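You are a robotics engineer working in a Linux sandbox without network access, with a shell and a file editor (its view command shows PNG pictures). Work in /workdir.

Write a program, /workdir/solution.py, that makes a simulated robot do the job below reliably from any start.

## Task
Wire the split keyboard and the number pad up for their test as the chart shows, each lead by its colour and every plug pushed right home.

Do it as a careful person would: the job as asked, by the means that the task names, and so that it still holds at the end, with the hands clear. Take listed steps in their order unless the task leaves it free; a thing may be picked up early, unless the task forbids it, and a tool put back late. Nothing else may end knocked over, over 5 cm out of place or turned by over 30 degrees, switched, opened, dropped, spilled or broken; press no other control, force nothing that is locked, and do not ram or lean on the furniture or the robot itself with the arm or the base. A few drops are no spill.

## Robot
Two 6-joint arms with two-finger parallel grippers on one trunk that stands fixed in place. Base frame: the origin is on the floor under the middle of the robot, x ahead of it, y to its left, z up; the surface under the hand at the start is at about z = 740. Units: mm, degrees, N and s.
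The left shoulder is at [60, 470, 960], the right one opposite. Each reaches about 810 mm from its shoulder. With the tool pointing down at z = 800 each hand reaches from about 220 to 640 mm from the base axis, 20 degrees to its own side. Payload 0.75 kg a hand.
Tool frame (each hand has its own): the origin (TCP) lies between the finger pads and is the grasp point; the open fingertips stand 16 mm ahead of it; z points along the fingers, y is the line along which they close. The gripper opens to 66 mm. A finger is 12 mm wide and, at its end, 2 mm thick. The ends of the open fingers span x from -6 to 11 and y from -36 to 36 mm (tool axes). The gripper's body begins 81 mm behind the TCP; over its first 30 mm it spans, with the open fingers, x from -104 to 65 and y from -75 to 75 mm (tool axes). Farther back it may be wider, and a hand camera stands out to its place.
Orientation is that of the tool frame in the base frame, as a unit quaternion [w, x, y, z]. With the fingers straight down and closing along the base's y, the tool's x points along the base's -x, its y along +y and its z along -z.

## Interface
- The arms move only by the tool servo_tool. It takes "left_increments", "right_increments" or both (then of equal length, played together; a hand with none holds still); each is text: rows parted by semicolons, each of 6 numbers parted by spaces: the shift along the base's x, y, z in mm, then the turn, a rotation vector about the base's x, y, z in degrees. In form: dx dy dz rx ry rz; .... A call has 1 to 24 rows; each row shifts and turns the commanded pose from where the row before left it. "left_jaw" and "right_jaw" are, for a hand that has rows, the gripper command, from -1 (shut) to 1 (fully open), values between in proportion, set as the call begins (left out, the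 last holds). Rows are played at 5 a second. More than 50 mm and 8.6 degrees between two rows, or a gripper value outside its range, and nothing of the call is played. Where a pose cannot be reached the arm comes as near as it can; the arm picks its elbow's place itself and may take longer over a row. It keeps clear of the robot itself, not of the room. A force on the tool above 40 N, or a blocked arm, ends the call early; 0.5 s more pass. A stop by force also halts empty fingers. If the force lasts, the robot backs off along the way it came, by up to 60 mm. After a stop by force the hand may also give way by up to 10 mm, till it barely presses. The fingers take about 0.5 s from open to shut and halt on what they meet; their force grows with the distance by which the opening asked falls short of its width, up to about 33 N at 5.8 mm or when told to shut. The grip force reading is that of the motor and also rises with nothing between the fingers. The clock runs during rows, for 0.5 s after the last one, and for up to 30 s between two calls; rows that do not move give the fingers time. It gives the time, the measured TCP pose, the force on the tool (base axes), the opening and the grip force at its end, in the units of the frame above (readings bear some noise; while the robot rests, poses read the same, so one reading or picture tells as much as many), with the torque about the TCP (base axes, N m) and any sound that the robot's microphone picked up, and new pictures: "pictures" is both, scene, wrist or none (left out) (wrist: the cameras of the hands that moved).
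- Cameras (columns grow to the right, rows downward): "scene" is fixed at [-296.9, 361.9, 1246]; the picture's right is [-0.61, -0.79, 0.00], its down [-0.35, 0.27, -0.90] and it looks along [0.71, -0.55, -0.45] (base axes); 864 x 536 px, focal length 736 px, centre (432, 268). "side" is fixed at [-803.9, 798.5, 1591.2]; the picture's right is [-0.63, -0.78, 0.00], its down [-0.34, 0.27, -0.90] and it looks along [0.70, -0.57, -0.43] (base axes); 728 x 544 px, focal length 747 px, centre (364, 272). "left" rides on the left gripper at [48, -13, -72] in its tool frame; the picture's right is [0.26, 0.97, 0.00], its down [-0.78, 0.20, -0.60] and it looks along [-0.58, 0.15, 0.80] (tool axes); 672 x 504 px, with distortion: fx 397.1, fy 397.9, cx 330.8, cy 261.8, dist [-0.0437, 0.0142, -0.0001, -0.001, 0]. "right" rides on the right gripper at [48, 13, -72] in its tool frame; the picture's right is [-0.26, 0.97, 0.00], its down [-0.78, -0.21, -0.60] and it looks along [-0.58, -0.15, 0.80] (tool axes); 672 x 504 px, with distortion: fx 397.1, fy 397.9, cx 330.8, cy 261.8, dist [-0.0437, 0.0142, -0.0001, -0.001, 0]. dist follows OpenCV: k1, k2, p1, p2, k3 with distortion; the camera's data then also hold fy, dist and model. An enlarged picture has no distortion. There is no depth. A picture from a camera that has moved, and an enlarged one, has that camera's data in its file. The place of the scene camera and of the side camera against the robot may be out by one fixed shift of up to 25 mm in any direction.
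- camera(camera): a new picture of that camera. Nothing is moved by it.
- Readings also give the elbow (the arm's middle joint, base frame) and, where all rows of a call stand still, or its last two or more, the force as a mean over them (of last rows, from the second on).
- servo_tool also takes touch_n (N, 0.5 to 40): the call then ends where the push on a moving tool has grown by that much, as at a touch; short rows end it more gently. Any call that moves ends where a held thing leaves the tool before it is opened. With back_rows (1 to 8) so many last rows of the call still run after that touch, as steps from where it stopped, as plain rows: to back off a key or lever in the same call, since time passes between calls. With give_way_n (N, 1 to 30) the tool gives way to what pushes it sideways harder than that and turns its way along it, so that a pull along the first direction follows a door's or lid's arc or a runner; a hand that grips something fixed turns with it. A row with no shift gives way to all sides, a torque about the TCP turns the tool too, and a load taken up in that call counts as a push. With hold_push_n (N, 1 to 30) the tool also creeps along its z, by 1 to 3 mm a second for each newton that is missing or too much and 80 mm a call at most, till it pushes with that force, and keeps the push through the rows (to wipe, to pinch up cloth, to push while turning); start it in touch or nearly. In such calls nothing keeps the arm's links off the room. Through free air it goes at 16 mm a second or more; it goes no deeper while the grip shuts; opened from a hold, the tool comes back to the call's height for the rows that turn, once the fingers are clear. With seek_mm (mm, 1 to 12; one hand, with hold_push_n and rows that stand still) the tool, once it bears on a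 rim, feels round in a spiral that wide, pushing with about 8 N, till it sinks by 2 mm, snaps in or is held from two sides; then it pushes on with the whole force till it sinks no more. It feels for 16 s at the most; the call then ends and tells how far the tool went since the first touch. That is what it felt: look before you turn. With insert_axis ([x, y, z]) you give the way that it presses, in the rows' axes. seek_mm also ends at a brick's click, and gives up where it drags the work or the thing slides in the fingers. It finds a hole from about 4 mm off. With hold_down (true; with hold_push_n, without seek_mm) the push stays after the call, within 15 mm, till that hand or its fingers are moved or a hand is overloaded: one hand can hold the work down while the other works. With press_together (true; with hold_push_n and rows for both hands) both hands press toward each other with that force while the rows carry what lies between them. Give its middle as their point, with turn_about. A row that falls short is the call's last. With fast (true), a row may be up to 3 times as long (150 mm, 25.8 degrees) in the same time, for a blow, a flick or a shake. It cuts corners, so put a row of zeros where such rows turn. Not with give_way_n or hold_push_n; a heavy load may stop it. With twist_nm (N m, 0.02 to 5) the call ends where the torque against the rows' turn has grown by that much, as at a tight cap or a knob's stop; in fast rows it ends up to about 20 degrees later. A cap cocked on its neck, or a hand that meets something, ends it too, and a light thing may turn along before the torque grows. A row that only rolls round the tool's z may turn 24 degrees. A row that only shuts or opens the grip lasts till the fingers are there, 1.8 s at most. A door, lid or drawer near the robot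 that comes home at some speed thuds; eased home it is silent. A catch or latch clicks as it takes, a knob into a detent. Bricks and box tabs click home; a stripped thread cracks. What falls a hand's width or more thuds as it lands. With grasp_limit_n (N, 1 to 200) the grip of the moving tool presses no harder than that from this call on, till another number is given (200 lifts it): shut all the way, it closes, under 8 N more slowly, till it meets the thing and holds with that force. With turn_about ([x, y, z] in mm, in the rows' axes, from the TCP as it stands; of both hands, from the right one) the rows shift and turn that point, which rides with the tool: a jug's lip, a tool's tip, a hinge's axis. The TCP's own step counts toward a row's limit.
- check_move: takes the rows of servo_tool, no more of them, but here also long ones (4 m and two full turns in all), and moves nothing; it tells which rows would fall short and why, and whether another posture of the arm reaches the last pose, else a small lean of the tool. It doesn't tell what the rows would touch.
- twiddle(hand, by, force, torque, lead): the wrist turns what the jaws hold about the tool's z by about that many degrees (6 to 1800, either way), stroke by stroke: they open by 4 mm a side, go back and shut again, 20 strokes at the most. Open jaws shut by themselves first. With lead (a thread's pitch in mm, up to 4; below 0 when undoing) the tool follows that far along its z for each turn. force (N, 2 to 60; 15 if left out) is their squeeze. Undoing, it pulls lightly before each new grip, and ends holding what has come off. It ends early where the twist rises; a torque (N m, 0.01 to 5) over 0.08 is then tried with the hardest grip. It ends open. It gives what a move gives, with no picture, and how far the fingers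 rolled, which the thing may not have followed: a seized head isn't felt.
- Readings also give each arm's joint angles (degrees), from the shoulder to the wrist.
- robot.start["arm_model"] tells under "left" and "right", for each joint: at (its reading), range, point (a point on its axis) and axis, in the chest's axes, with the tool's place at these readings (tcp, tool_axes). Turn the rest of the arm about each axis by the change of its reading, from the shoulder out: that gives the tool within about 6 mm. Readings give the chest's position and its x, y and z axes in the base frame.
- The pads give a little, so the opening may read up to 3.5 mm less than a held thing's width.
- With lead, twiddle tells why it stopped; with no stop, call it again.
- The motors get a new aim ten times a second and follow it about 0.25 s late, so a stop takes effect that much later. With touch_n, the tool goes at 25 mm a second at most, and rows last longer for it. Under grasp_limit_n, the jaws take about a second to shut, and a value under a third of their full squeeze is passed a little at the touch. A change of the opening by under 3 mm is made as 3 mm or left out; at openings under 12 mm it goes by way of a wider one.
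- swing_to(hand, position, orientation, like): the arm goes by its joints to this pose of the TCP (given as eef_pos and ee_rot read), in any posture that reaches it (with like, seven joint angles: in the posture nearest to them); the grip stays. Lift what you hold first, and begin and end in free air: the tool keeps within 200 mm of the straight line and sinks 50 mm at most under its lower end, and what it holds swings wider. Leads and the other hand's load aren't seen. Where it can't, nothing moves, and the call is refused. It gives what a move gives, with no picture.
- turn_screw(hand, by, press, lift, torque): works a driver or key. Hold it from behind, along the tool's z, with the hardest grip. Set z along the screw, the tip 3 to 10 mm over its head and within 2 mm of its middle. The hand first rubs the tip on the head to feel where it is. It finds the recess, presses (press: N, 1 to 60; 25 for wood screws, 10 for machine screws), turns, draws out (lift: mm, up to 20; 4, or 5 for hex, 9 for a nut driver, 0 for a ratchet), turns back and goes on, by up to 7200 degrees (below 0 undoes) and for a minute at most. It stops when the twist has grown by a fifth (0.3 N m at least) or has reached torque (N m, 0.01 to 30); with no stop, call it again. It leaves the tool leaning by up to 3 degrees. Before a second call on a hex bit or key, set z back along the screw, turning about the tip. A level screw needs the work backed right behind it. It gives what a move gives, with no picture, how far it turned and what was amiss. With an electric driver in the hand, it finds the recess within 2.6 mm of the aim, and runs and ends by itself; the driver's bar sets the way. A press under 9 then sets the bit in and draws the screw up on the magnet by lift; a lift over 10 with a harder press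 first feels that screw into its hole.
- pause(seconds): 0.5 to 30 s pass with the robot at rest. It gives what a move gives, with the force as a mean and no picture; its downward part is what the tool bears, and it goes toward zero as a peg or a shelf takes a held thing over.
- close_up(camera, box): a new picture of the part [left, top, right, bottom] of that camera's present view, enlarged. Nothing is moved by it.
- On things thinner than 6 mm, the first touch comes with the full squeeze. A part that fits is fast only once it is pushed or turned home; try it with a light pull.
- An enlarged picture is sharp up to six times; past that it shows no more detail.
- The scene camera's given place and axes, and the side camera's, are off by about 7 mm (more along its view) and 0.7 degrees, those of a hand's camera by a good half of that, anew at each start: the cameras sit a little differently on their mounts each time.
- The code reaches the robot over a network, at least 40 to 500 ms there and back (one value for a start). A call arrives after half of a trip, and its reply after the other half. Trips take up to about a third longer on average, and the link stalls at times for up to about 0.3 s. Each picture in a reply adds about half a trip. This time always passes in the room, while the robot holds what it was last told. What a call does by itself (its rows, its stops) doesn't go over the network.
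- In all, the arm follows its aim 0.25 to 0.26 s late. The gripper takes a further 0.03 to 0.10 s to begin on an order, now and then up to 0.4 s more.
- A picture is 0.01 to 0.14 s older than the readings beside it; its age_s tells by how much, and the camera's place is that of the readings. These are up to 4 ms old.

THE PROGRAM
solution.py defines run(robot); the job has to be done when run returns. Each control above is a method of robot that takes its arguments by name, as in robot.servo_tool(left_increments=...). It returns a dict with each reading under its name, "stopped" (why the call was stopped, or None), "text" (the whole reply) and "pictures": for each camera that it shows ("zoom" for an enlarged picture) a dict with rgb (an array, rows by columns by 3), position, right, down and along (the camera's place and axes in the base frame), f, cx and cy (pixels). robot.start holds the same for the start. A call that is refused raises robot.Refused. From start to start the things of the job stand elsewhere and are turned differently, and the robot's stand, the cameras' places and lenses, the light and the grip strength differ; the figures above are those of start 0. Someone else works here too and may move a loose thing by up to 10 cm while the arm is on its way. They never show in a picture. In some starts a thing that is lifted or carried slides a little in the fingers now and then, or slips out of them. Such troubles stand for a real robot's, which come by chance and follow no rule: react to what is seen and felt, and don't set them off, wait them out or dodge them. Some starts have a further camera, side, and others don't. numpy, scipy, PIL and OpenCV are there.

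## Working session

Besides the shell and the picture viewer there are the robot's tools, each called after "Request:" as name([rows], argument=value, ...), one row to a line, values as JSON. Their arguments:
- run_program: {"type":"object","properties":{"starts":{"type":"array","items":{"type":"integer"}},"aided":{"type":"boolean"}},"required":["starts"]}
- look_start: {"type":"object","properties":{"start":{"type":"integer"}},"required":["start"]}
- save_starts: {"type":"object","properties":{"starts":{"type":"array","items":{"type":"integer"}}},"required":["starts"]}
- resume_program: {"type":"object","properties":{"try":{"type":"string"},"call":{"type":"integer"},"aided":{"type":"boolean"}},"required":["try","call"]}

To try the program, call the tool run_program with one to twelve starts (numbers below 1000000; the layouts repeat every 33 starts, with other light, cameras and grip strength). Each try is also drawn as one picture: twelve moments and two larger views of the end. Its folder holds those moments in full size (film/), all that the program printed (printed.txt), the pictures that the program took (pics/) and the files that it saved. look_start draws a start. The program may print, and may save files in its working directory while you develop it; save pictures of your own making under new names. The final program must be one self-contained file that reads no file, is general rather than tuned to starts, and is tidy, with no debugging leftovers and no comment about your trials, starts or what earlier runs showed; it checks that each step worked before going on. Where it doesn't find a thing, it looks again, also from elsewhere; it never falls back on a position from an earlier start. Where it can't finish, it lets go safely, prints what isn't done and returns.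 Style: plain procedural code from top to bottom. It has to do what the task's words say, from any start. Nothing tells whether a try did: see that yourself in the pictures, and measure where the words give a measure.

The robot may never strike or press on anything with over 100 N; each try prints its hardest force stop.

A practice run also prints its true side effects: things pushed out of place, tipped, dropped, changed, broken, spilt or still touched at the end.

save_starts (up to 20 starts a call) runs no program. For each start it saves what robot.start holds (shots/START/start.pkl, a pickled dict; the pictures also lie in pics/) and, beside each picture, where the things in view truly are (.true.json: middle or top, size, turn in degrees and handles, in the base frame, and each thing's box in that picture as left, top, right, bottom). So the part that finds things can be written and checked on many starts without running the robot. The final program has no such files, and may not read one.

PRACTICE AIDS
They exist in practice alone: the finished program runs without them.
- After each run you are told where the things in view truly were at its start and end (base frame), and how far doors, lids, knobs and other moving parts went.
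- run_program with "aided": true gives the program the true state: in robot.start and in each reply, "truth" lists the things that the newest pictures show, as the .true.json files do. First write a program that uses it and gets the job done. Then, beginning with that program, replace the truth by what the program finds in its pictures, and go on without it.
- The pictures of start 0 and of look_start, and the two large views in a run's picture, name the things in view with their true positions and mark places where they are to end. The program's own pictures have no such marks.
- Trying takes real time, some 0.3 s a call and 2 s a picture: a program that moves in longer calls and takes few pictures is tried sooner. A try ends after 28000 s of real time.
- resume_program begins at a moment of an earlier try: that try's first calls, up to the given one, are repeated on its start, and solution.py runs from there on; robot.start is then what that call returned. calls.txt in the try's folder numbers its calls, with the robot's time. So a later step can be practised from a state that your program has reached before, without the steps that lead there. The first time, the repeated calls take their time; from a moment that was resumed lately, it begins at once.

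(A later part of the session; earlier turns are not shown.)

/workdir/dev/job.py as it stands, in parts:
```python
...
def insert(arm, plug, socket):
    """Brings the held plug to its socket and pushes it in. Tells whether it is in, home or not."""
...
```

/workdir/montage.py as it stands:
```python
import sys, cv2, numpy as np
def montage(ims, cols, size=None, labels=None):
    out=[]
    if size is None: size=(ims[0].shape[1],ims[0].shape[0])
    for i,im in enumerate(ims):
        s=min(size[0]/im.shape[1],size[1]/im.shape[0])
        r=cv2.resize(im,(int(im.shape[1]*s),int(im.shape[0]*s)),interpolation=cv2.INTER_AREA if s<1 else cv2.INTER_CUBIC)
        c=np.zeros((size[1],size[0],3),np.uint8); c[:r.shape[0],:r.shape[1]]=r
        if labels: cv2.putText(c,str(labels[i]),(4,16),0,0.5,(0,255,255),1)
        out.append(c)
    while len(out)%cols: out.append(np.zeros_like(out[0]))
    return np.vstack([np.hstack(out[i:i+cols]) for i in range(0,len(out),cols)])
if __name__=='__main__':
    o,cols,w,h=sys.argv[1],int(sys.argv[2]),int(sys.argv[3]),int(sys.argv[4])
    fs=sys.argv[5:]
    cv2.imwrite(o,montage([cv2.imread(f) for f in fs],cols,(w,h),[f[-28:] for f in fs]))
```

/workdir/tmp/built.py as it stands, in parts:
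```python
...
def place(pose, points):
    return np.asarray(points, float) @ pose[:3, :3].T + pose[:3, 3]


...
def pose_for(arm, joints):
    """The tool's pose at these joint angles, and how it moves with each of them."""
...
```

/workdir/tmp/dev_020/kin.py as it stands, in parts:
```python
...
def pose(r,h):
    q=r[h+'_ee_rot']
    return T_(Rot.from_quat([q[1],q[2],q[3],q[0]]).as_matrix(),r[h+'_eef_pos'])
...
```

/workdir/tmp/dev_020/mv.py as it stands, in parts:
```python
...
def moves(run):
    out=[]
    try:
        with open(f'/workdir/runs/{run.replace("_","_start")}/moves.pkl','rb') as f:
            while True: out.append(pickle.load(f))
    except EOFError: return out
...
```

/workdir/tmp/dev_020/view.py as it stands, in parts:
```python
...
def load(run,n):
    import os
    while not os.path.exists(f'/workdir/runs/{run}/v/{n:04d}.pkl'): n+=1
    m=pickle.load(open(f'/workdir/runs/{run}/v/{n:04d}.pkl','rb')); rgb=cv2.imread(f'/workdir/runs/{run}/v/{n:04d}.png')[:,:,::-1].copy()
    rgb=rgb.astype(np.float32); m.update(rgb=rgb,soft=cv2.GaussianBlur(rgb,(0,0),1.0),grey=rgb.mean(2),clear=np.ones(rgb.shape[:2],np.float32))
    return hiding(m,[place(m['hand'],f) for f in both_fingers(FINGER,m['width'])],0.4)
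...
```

```bash
cd /workdir; grep -A40 'CHECKPOINT 703' runs/022_start31/out.txt | sed -n 8,26p | sed -E 's/  +/ /g' | cut -c1-190; python dev/view.py 022_31:707,711,468,490,512,534 3 560; cp tmp/m.png tmp/m1.png; python dev/view.py 022_19:311,330,349 3 560
```

```text
MOVE to [400. 19.01 747.7 0. 0. -90. ]
PICK left {'behind': 39.0, 'tilt': -10.0, 'lean': 8.0, 'turned': 0.0, 'width': 5.5, 'opening': 18.5, 'aside': 0.0, 'squeeze': 0.0}
 #710 l 24 at [466. 63.81 915.42] aim [-1.7 3.39 -1.72] F [ 0. -1. 2.] w 44.90 left hand out of reach, approached as far as the arm can: row 4 (row 4: the arm is stretched; short by 2.0 mm a
 fit red small jack [487.87 49.31 746.91 -1.32 -1.99 -92.23] 0.72 [0.72]
 #712 l 18 at [464.21 67.4 907.38] aim [-1.71 3.4 -1.58] F [-3. 4. 1.] w 18.00 left hand out of reach, approached as far as the arm can: row 1 (row 1: the arm is stretched; short by 4.0 mm a
 #713 l 18 at [463.29 68.81 901.91] aim [-1.69 3.39 -1.51] F [1. 0. 2.] w 18.00 left hand out of reach, approached as far as the arm can: row 1 (row 1: the arm is stretched; short by 6.0 mm 
 #714 l 4 at [454.38 65.93 880.21] aim [-1.98 0.98 7.17] F [ 14. -12. -1.] w 65.80 t1143/1017
down on red [488.42 63.29 746.4 ] 130 [(0.86, array([0, 0], dtype=int32)), (0.77, array([41, 78], dtype=int32)), (0.5, array([23, 78], dtype=int32)), (0.41, array([ 0, 18], dtype=int32)), (0
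 fit red small jack [487.46 49.5 748.76 -0.16 -2.14 -91.9 ] 0.71 [0.58]
PLUG red small jack [487.46 49.5 748.76 -0.16 -2.14 -91.9 ] left half room 21.62
MOVE to [400. 19.01 748.41 0. 0. -90. ]
PICK left {'behind': 39.0, 'tilt': -10.0, 'lean': 8.0, 'turned': 0.0, 'width': 5.5, 'opening': 18.5, 'aside': 0.0, 'squeeze': 0.0}
 #717 l 24 at [461.84 69.45 914.72] aim [-1.64 3.35 -1.52] F [-4. 4. 1.] w 44.70 left hand out of reach, approached as far as the arm can: row 5 (row 5: the arm is stretched; short by 3.0 mm
 fit red small jack [486.85 49.5 746.4 -0.54 -2.91 -92.25] 0.72 [0.72]
 #719 l 17 at [461.5 72.49 906.38] aim [-1.6 3.31 -1.38] F [-0. 0. -1.] w 18.80 left hand out of reach, approached as far as the arm can: row 1 (row 1: the arm is stretched; short by 4.0 mm 
 #720 l 17 at [459.96 74.43 904.63] aim [-1.66 3.37 -1.33] F [-3. 2. 2.] w 18.80 left hand out of reach, approached as far as the arm can: row 1 (row 1: the arm is stretched; short by 4.0 mm
 #721 l 5 at [460.94 57.44 881.11] aim [-1.1 2.72 11.42] F [ 16. -12. 0.] w 65.50 t1152/1023
down on red [487.41 63.48 745.87] 130 [(0.9, array([1, 0], dtype=int32)), (0.8, array([39, 80], dtype=int32)), (0.5, array([23, 82], dtype=int32)), (0.39, array([ 1, 22], dtype=int32)), (0.3
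 fit red small jack [487.56 49.69 747.8 -0.96 -0.63 -91.82] 0.71 [0.58]
```

View /workdir/tmp/m1.png

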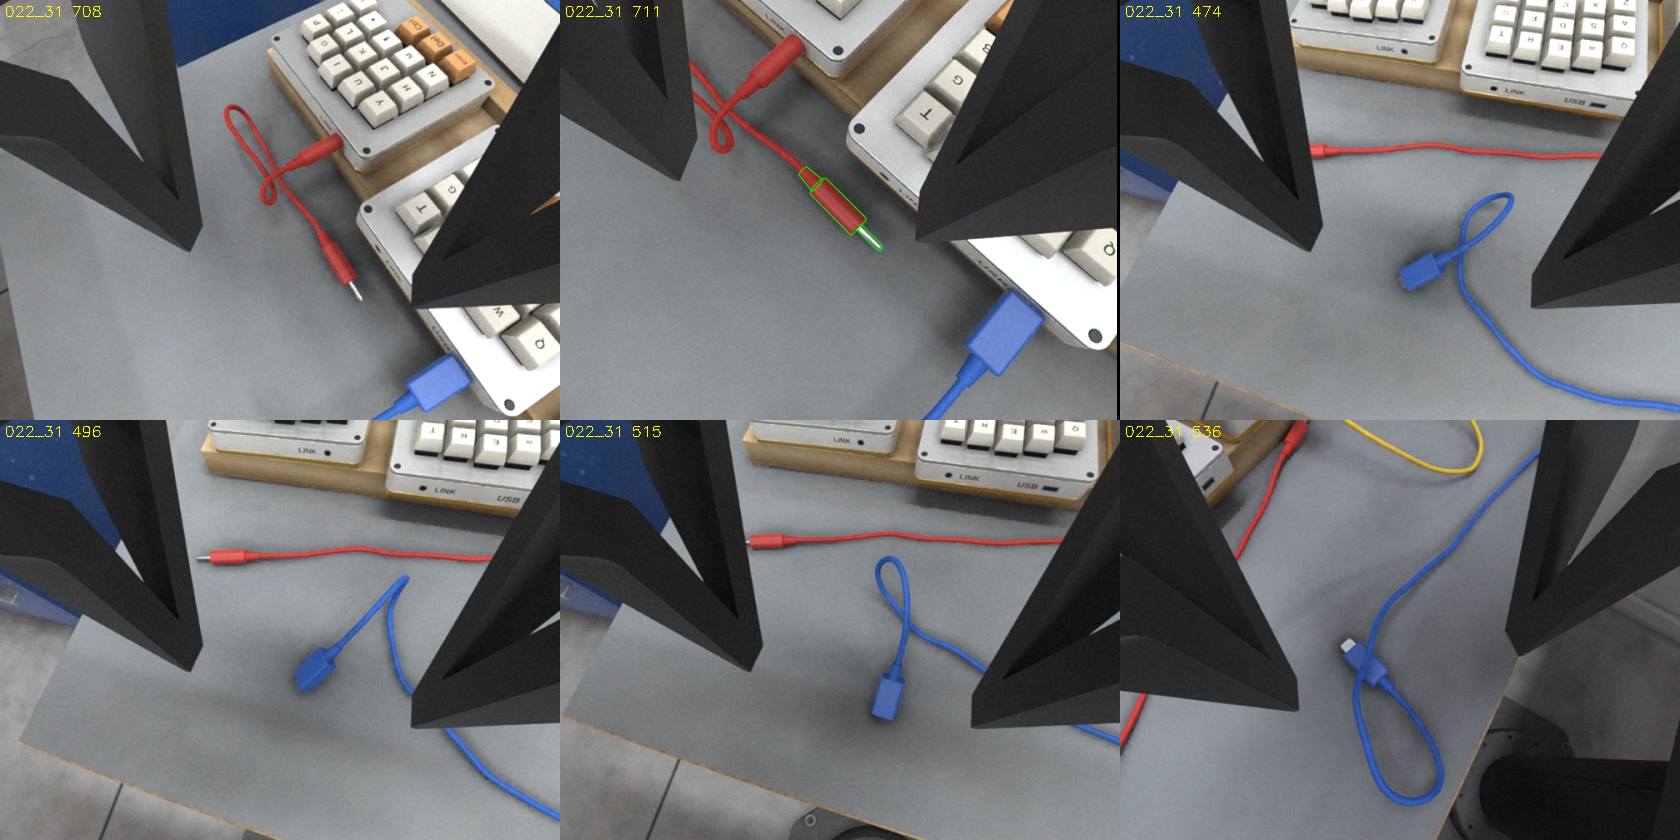

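View /workdir/tmp/m.png

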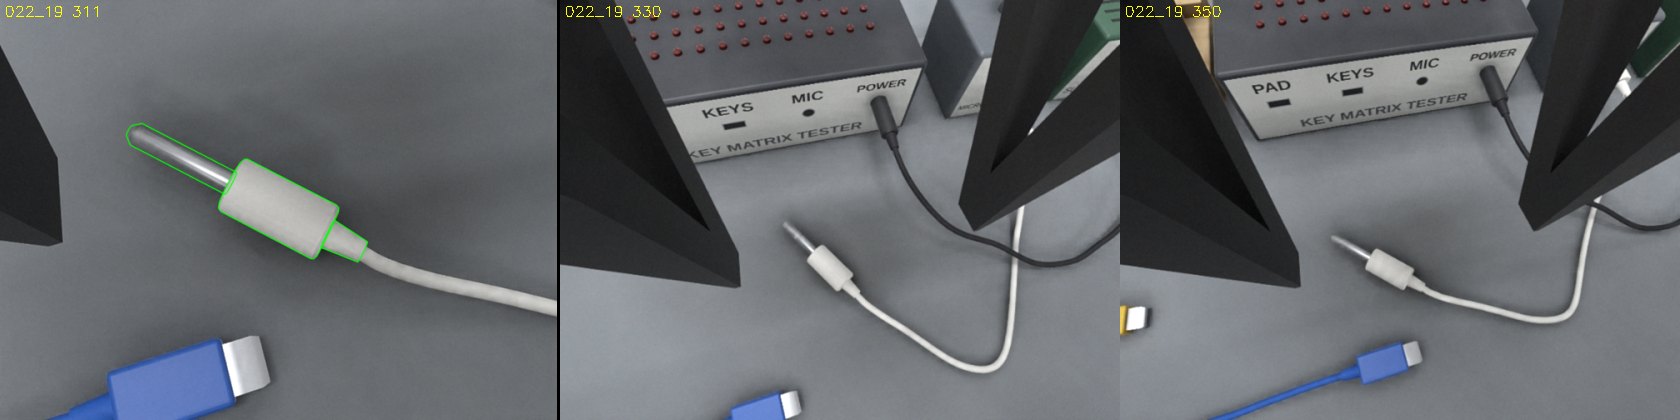

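```bash
cd /workdir; grep -m2 'out of reach' runs/022_start31/out.txt | sed -E 's/  +/ /g' | cut -c1-600; grep -c 'out of reach' runs/022_start*/out.txt; grep -h 'stopped in' runs/022_start*/out.txt | sed -E 's/  +/ /g' | cut -c1-220; sed -n '/^PLUG red small jack \[349/,/^PLUG red small jack \[322/p' runs/022_start16/out.txt | sed -E 's/  +/ /g' | cut -c1-150; python - <<'E'
import pickle,glob,sys,numpy as np
sys.path.insert(0,'dev')
from job import *
job,_=pickle.load(open(sorted(glob.glob('runs/022_start31/cp_*'))[0],'rb'))
a=job['arms']['left']; print(a['pivots'],a['axes'],np.degrees(a['limits']),np.degrees(a['rest']),a['tool'])
p=a['pivots']; print(norm(p[2]-p[1]),norm(p[4]-p[2]))
for e in (0,4,8,12,16,20,25,30,40):
    j=np.radians([0,30,e,0,60,0]); pose=pose_for(a,j)[0]; print(e, norm(place(pose@inverse(a['tool']),p[4])-p[1]))
E
```

```text
 #710 l 24 at [466. 63.81 915.42] aim [-1.7 3.39 -1.72] F [ 0. -1. 2.] w 44.90 left hand out of reach, approached as far as the arm can: row 4 (row 4: the arm is stretched; short by 2.0 mm and 6.0 degrees) t1138/1014
 #712 l 18 at [464.21 67.4 907.38] aim [-1.71 3.4 -1.58] F [-3. 4. 1.] w 18.00 left hand out of reach, approached as far as the arm can: row 1 (row 1: the arm is stretched; short by 4.0 mm and 4.0 degrees) t1140/1016
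runs/022_start1/out.txt:0
runs/022_start15/out.txt:0
runs/022_start16/out.txt:0
runs/022_start19/out.txt:0
runs/022_start3/out.txt:0
runs/022_start31/out.txt:13
 #537 l 5 at [444.8 218.25 785.94] aim [-0.9 4.45 -1.04] F [ 4. -4. -5.] w 0.00 stopped in row 4 (left hand): the force on the tool passed its limit at 40 N (the readings are from after the stop); the commanded pose is n
 #133 r 8 at [ 266.52 -530.19 758.89] aim [ 2.78 -2.91 1.01] F [0. 0. 5.] w 17.90 stopped in row 8 (right hand): the force on the tool passed its limit at 41 N (the readings are from after the stop); the commanded pose i
 #40 l 5 at [494.35 19.36 796.67] aim [-0.15 3.94 -0.97] F [-8. 9. 0.] w 44.10 stopped in row 5 (left hand): the arm was blocked (hand on something outside); the commanded pose is now the measured one t64/48
PLUG red small jack [349.62 254.43 744.7 -9.62 3.67 109.08] right half room 110.71
PICK left {'behind': 17.0, 'tilt': 20.0, 'lean': 0.0, 'turned': 0.0, 'width': 10.9, 'opening': 23.9, 'aside': 0.0, 'squeeze': 0.0}
 #735 l 24 at [359.75 223.56 792.28] aim [ 4.62 6.97 -7.33] F [ 1. -1. 3.] w 44.90 t979/858
 fit red small jack [347.22 252.37 745.48 -16.76 8.9 106.74] 0.88 [0.87]
 #737 l 2 at [354.29 235.98 778.28] aim [8.06 5.48 1.75] F [ 6. -7. -5.] w 23.80 t980/859
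 #738 l 10 at [353.09 237.07 757.52] aim [ 3.04 5. -8.01] F [0. 0. 7.] w 23.80 t983/860
down [-0.48 -0.89 4.49 -0.12 -0.14 -0.55]
 #739 l 2 at [352.47 237.67 757.9 ] aim [9.26 2.69 1.73] F [-1. 2. -2.] w 23.80 t984/861
 #740 l 4 at [352.98 237.18 757.81] aim [8.76 3.18 1.81] F [ 3. -3. -1.] w 9.90 t986/862
gripped 9.90 True [-10.97 0.7 17.17 -2.2 36.38 -0.47]
 #741 l 5 at [354.67 234.62 824.7 ] aim [7.9 0.75 5.98] F [-1. 0. -5.] w 9.90 t987/863
held [-11.41 0.24 17.97 0.43 35.75 0.34] 0.89
 #743 l 20 at [409.82 172.85 800.5 ] aim [10.13 -1.1 -0.67] F [-5. 4. 3.] w 9.90 t992/870
carried [ 1.1 -1.61 -0.94]
 #744 l 3 at [421.32 174.11 789.95] aim [ 9.58 -0.6 -1.18] F [-5. 5. 4.] w 9.90 t993/871
held [-12.29 0.44 18.92 -0.03 34.89 0.7 ] 0.87
face [-0.17 -1.41 -1.6 0.01 0. -0. ] 0 0 0.12 T[521.0, 227.0, 786.0]/92.0/0
 #747 l 3 at [419.75 178.88 792.48] aim [8.15 1.55 5.35] F [ 4. -5. -6.] w 9.90 t995/874
held [-12.05 0.36 18.64 -0.29 35.13 0.69] 0.90
face [ 0. 0. 0. 0. -0. -0.] 0 0 0.12 T[521.0, 227.0, 786.0]/92.0/0
 #750 l 3 at [419.87 171.79 790.59] aim [ 7.53 -3.49 -2.37] F [-4. 6. 2.] w 9.90 t997/877
held [-12.15 0.38 18.76 -0.46 34.97 0.67] 0.87
face [-0.19 -1.21 -1.73 0.01 0. -0. ] 0 0 0.12 T[521.0, 227.0, 786.0]/92.0/0
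 #753 l 6 at [378.91 172.65 828.18] aim [ 6.78 -1.45 2.11] F [ 4. -6. -5.] w 9.90 t999/881
 #754 l 18 at [324.76 253.48 773.97] aim [ 3.75 4.17 -6.19] F [ 1. -1. 3.] w 9.90 t1003/885
 #755 l 5 at [324.02 247.77 770.39] aim [ 6.57 -0.19 -4.24] F [-3. 5. 2.] w 9.90 t1005/887
 #756 l 4 at [324.64 247.1 766.11] aim [ 6.86 3.88 -5.42] F [-2. 3. 3.] w 9.90 t1006/888
 #757 l 3 at [324.46 247.13 761.52] aim [ 7.36 3.43 -5.7 ] F [-2. 2. 3.] w 9.90 t1008/889
 #758 l 3 at [324.06 247.74 758.31] aim [ 8.51 1.92 -7.17] F [-6. 4. 8.] w 9.90 t1009/890
put -6 [-0.94 -2.22 -3.27]
 #759 l 2 at [324.28 245.81 761.86] aim [6.5 0.22 0.52] F [ 4. -5. -6.] w 9.90 t1010/891
 #760 l 2 at [324.49 245.42 761.57] aim [ 5.69 -0.22 -1.06] F [ 2. -2. -4.] w 9.90 t1011/891
 #761 l 2 at [324.48 245.32 761.67] aim [ 5.69 -0.12 -1.16] F [ 1. -1. -2.] w 22.80 t1012/892
 #762 l 6 at [322.9 223.23 838.62] aim [ 8.56 -1.1 3.44] F [-0. 1. -5.] w 22.80 t1014/893
 #763 l 17 at [422.71 212.88 872.72] aim [ 5. 5.57 -9.29] F [0. 1. 3.] w 66.00 t1018/895
offsets left [ 0.02 -0.04 -0.08 2.55 -0.84 1.58]
survey right half [468.92 215.48 780.64 0.43 -0.32 0.3 ] 0.91
 #765 l 4 at [445.56 216.01 796. ] aim [12.73 -0.01 -3.91] F [-5. 4. 3.] w 43.90 t1020/897
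 #766 l 4 at [458.69 214.92 794.38] aim [13.55 1.4 -1.33] F [-8. 6. 2.] w 43.90 t1021/897
 #767 l 5 at [458.68 212.81 795.09] aim [26.65 7.73 14.12] F [-8. -2. -2.] w 43.90 t1023/898
rail 7 [-1.7 -2.67 -1.89]
 #768 l 3 at [459.28 212.24 795.29] aim [26.94 15.52 12.06] F [-6. -7. -3.] w 43.90 t1024/899
rail 11 [-1.09 -3.24 -1.69]
 #769 l 3 at [459.61 213.9 795.6 ] aim [35.9 15.35 18.02] F [-17. -0. -2.] w 43.90 t1025/900
rail 15 [-0.77 -1.58 -1.38]
pushed right half -0.77 [-0.77 -1.58 -1.38]
 #770 l 4 at [411.68 216.16 866.83] aim [5.32 1.32 1.2 ] F [ 6. -6. -4.] w 43.90 t1027/901
 #771 l 2 at [422.17 180.64 871.46] aim [ 8.82 -1.04 -2.8 ] F [-6. 7. -0.] w 66.00 t1028/901
again right half LINK [-2.03 1.64 -1.01 -0.18 0.16 -0.58] 5 5 T[522.0, 228.0, 786.0]/91.0/0
 #774 l 8 at [318.21 254.67 883.63] aim [ 3.18 6.87 -11.07] F [ 1. -2. 2.] w 66.00 t1031/904
down on red [325. 254.31 749.38] 130 [(0.86, array([-3, -8], dtype=int32))]
 fit red small jack [322.94 259.5 743.42 -0.45 0.67 87.09] 0.86 [0.57]
PLUG red small jack [322.94 259.5 743.42 -0.45 0.67 87.09] right half room 142.64
[[  60.   470.   911.9]
 [  60.   470.   960. ]
 [ 148.7  303.3 1200.6]
 [ 241.7  128.4 1228.1]
 [ 288.2   40.9 1241.9]
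 [ 287.    43.1 1137.2]] [[ 0.    0.   -1.  ]
 [ 0.88  0.47  0.  ]
 [ 0.88  0.47  0.  ]
 [-0.47  0.87 -0.14]
 [ 0.88  0.47 -0.  ]
 [ 0.01 -0.02  1.  ]] [[-175. -104.    2. -175. -105. -175.]
 [ 175.   70.  178.  175.  126.  175.]] [62.   26.9  55.18  0.02 99.28 61.72] [[  -1.      0.     -0.01  286.  ]
 [   0.      1.      0.02   45.1 ]
 [   0.01    0.02   -1.   1042.2 ]
 [   0.      0.      0.      1.  ]]
305.8511729583523 300.03283153681707
0 602.9661503976142
4 604.6649042743824
8 605.6270360450441
12 605.8513731719405
16 605.3376422585904
20 604.0864693817535
25 601.4878838781274
30 597.7444414481531
40 586.8536639592648
```

```bash
cd /workdir; cat > dev/d20.py <<'E'
import re,glob,pickle,numpy as np
def vec(l): return [float(x) for x in re.search(r'\[(.*?)\]',l).group(1).split()]
rows=[]
for f in sorted(glob.glob('runs/02[012]_start*/out.txt')):
    g=None
    for l in open(f):
        if l.startswith('PLUG'): col=l.split()[1]; kind=l.split()[2]
        if l.startswith('PICK'): tilt=float(re.search(r"'tilt': (-?[\d.]+)",l).group(1)); g=None
        if l.startswith('gripped') and 'True' in l: g=vec(l)
        if l.startswith('held') and g: h=vec(l); rows.append((col,kind,g[4]-tilt,h[4]-tilt,g[3],h[3])); g=None
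for col in 'black white yellow blue red'.split():
    r=np.array([x[2:] for x in rows if x[0]==col]); o=np.argsort(r[:,0])
    print(col,len(r),'pitch est/held:',' '.join('%.0f/%.0f'%tuple(x[:2]) for x in r[o]))
    if col in('yellow','blue'): print('    roll', ' '.join('%.0f/%.0f'%tuple(x[2:]) for x in r[np.argsort(r[:,2])] if abs(x[2])>3 or abs(x[3])>2))
for f in sorted(glob.glob('runs/02[012]_start*/moves.pkl')):
    M=[]
    with open(f,'rb') as h:
        try:
            while 1: M.append(pickle.load(h))
        except EOFError: pass
    e=[(round(float(np.degrees(m['want'][2]))),m['side'][0],m['n'],int(m['pose'][2,3]),m['free']) for m in M]
    print(f.split('/')[1], sorted(e)[:3], sorted(x for x in e if not x[4])[:2])
E
python dev/d20.py
```

```text
black 28 pitch est/held: -8/-2 -5/-1 -5/-1 -5/-1 -5/-1 -4/-2 -4/-1 -4/-1 -4/-1 -4/-1 -4/-1 -4/-1 -4/-2 -4/-1 -4/0 -4/-0 -3/-0 -3/-1 -3/0 -3/0 -3/-2 -3/-2 -2/1 -2/2 -2/-2 -1/0 -1/0 -1/3
white 35 pitch est/held: -5/-7 -1/-2 -0/-1 0/-1 0/-1 0/0 0/2 0/0 1/-1 1/0 1/0 1/1 1/-0 1/0 1/0 1/4 1/-0 2/-0 2/-1 2/-0 2/1 2/2 2/1 2/2 2/-0 2/1 3/1 3/2 3/3 5/4 6/12 8/6 10/9 10/8 15/10
yellow 35 pitch est/held: -12/-9 -5/-3 -5/1 -4/-4 -4/-4 -3/-1 -3/-2 -3/-0 -3/-0 -2/-0 -2/-19 -1/-0 -1/-3 -1/-1 -0/0 -0/-0 -0/-1 -0/-0 0/1 1/-1 1/1 1/-0 1/2 1/-0 1/1 1/0 1/0 1/1 1/-0 1/1 1/0 6/5 6/6 6/1 11/8
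    roll -18/1 -6/1 -4/-4 -4/-0 -3/-0 -3/-4 -2/-2 -2/4 -0/-3 1/-4 6/-10 12/-13
blue 31 pitch est/held: -5/-6 -2/-1 -1/0 -1/-1 -1/-0 -1/-0 -1/-0 -1/1 -0/0 -0/0 -0/0 -0/-1 -0/-0 -0/0 0/0 0/1 0/-0 1/-1 1/-1 1/0 1/0 1/0 1/0 1/1 1/1 2/1 2/1 2/1 2/2 2/5 3/2
    roll -14/-2 -10/2 -2/-2 -2/-4 -1/2 -0/2 2/-4 8/5 8/2
red 29 pitch est/held: -5/-5 -5/-5 -1/-1 -0/-2 -0/-0 -0/-1 -0/-1 -0/-1 -0/-0 -0/-0 -0/-1 -0/-1 0/-1 0/-1 0/-1 0/-0 1/1 1/-1 1/-2 1/-1 1/0 1/-1 1/-0 2/2 2/2 2/2 7/7 13/11 16/16
020_start0 [(37, 'l', 569, 891, True), (37, 'l', 614, 868, True), (37, 'r', 581, 991, True)] [(56, 'l', 262, 755, False), (56, 'r', 362, 759, False)]
020_start30 [(27, 'l', 479, 869, True), (40, 'r', 582, 911, True), (58, 'r', 522, 791, True)] [(66, 'r', 526, 758, False), (66, 'r', 527, 758, False)]
020_start4 [(2, 'r', 1010, 893, True), (6, 'r', 1007, 881, True), (27, 'l', 186, 979, True)] [(44, 'l', 924, 764, False), (44, 'l', 925, 764, False)]
020_start9 [(2, 'r', 416, 923, True), (3, 'r', 109, 883, True), (4, 'r', 413, 855, True)] [(41, 'r', 573, 759, False), (42, 'r', 574, 759, False)]
021_start0 [(26, 'r', 259, 886, True), (26, 'r', 570, 891, True), (52, 'r', 95, 881, True)] [(55, 'r', 514, 758, False), (56, 'r', 345, 756, False)]
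021_start1 [(2, 'l', 413, 930, True), (2, 'l', 415, 930, True), (2, 'l', 416, 919, True)] [(43, 'r', 862, 764, False), (44, 'r', 863, 764, False)]
021_start19 [(31, 'r', 506, 882, True), (38, 'r', 380, 886, True), (39, 'r', 95, 878, True)] [(48, 'r', 497, 760, False), (49, 'r', 496, 757, False)]
021_start5 [(27, 'r', 501, 881, True), (29, 'l', 415, 894, True), (38, 'l', 97, 880, True)] [(70, 'r', 509, 763, False), (70, 'r', 510, 763, False)]
022_start1 [(24, 'r', 99, 886, True), (45, 'r', 415, 822, True), (46, 'r', 410, 777, True)] [(46, 'r', 412, 764, False), (46, 'r', 413, 765, False)]
022_start15 [(28, 'l', 95, 891, True), (46, 'r', 399, 759, False), (46, 'r', 401, 823, True)] [(46, 'r', 399, 759, False), (47, 'r', 398, 759, False)]
022_start16 [(2, 'r', 400, 914, True), (6, 'l', 94, 892, True), (35, 'l', 374, 831, True)] [(50, 'l', 370, 757, False), (50, 'l', 371, 757, False)]
022_start19 [(31, 'r', 477, 889, True), (41, 'r', 98, 887, True), (49, 'r', 105, 885, True)] [(53, 'r', 465, 757, False), (54, 'r', 464, 757, False)]
022_start3 [(39, 'l', 420, 789, True), (47, 'l', 425, 765, False), (48, 'l', 427, 821, True)] [(47, 'l', 425, 765, False), (49, 'l', 424, 759, False)]
022_start31 [(2, 'l', 749, 913, True), (28, 'r', 102, 879, True), (32, 'l', 98, 900, True)] [(47, 'r', 482, 766, False), (47, 'r', 483, 766, False)]
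```

```bash
cd /workdir; sed -n '/CHECKPOINT 527/,/^MOVE/p' runs/022_start1/out.txt | sed -E 's/  +/ /g' | cut -c1-150 | tail -22; grep -E '^(pushed|socket right|socket left)' runs/022_start1/out.txt | cut -c1-100; python dev/view.py 022_1:532,536,543 3 560
```

```text
 #528 r 9 at [ 280.65 -470.66 1003.17] aim [-7.32 12.11 -9.05] F [6. 2. 2.] w 66.00 t681/635
 #529 l 7 at [405.54 190.63 863.42] aim [ -0.39 1.13 -11.64] F [ 1. -0. 3.] w 66.00 t683/635
again right half LINK [ 4.61 0.24 1.56 0.62 -0.04 -1.89] 4 4 T[504.0, 219.0, 785.0]/89.0/1
 #532 l 6 at [406.5 298.72 886. ] aim [ 1.42 -3.6 -6.23] F [-9. 3. 1.] w 66.00 t686/638
down on red [472.41 297.9 745.99] 130 [(0.67, array([0, 0], dtype=int32))]
 fit red small jack [473.57 311.92 745.06 -1.4 0.69 86.87] 0.69 [0.55]
PLUG red small jack [473.57 311.92 745.06 -1.4 0.69 86.87] right half room 3.68
SWEEP left 40 -1 behind 180 room 12.75 length 57.25
 #535 l 9 at [440.76 300.26 803.16] aim [ 2.58 2.08 -11.69] F [ 2. -0. 3.] w 44.90 t689/641
 fit red small jack [472.76 312.41 748.01 -0.99 -1.47 87.88] 0.82 [0.82]
 #537 l 5 at [444.8 218.25 785.94] aim [-0.9 4.45 -1.04] F [ 4. -4. -5.] w 0.00 stopped in row 4 (left hand): the force on the tool passed its limit a
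 #538 l 4 at [465.91 128.39 781.11] aim [-4.47 -0.76 -8.14] F [-6. 7. 2.] w 0.00 t692/643
 #539 l 5 at [466.74 126.33 776.51] aim [ 3.03 7.54 -9.22] F [-8. 4. 6.] w 0.40 t694/644
 #540 l 7 at [466.65 119.96 763.57] aim [ 7.54 13.86 -13.91] F [-12. 4. 12.] w 0.00 t696/645
set down [-11.37 -12.61 4.9 ]
 #541 l 13 at [361.41 135.39 763.65] aim [-5.4 -0.16 -1.13] F [ 5. -5. -6.] w 0.00 t699/649
 #542 l 4 at [365.15 131.15 856.01] aim [-2.44 -0.29 1.76] F [-0. 0. -4.] w 0.00 t701/650
 #543 l 11 at [400.47 300.93 879.12] aim [-10.84 -3.26 -11.48] F [ 1. -0. 4.] w 66.00 t704/651
down on red [461.43 298.42 747.93] 130 [(0.91, array([ -6, -18], dtype=int32))]
 fit red small jack [464.39 290.37 747.17 0.7 2.33 46.95] 0.87 [0.62]
PLUG red small jack [464.39 290.37 747.17 0.7 2.33 46.95] right half room -0.70
MOVE to [424.56 290.68 747.61 0. 0. 46.93]
pushed right half 10.17 [10.17 -0.54 -1.23]
socket right half LINK left 20 0 [454.04 225.32 777.83  -0.25  -0.05   0.71] 5 w0.2 m0.0 s0.0 s0.0 T
pushed left half 1.21 [ 1.21  0.28 -0.49]
socket left half LINK left 20 0 [476.59  79.52 783.05  -0.21   0.09   0.91] 7 w0.4 w0.7 m0.0 m0.1 s0
socket left half USB left 25 0 [478.16  80.1  783.75  -0.45   0.14  -0.67] 8 w0.7 w0.3 m0.0 m0.0 s0.
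pushed number pad 1.04 [1.04 1.76 0.17]
```

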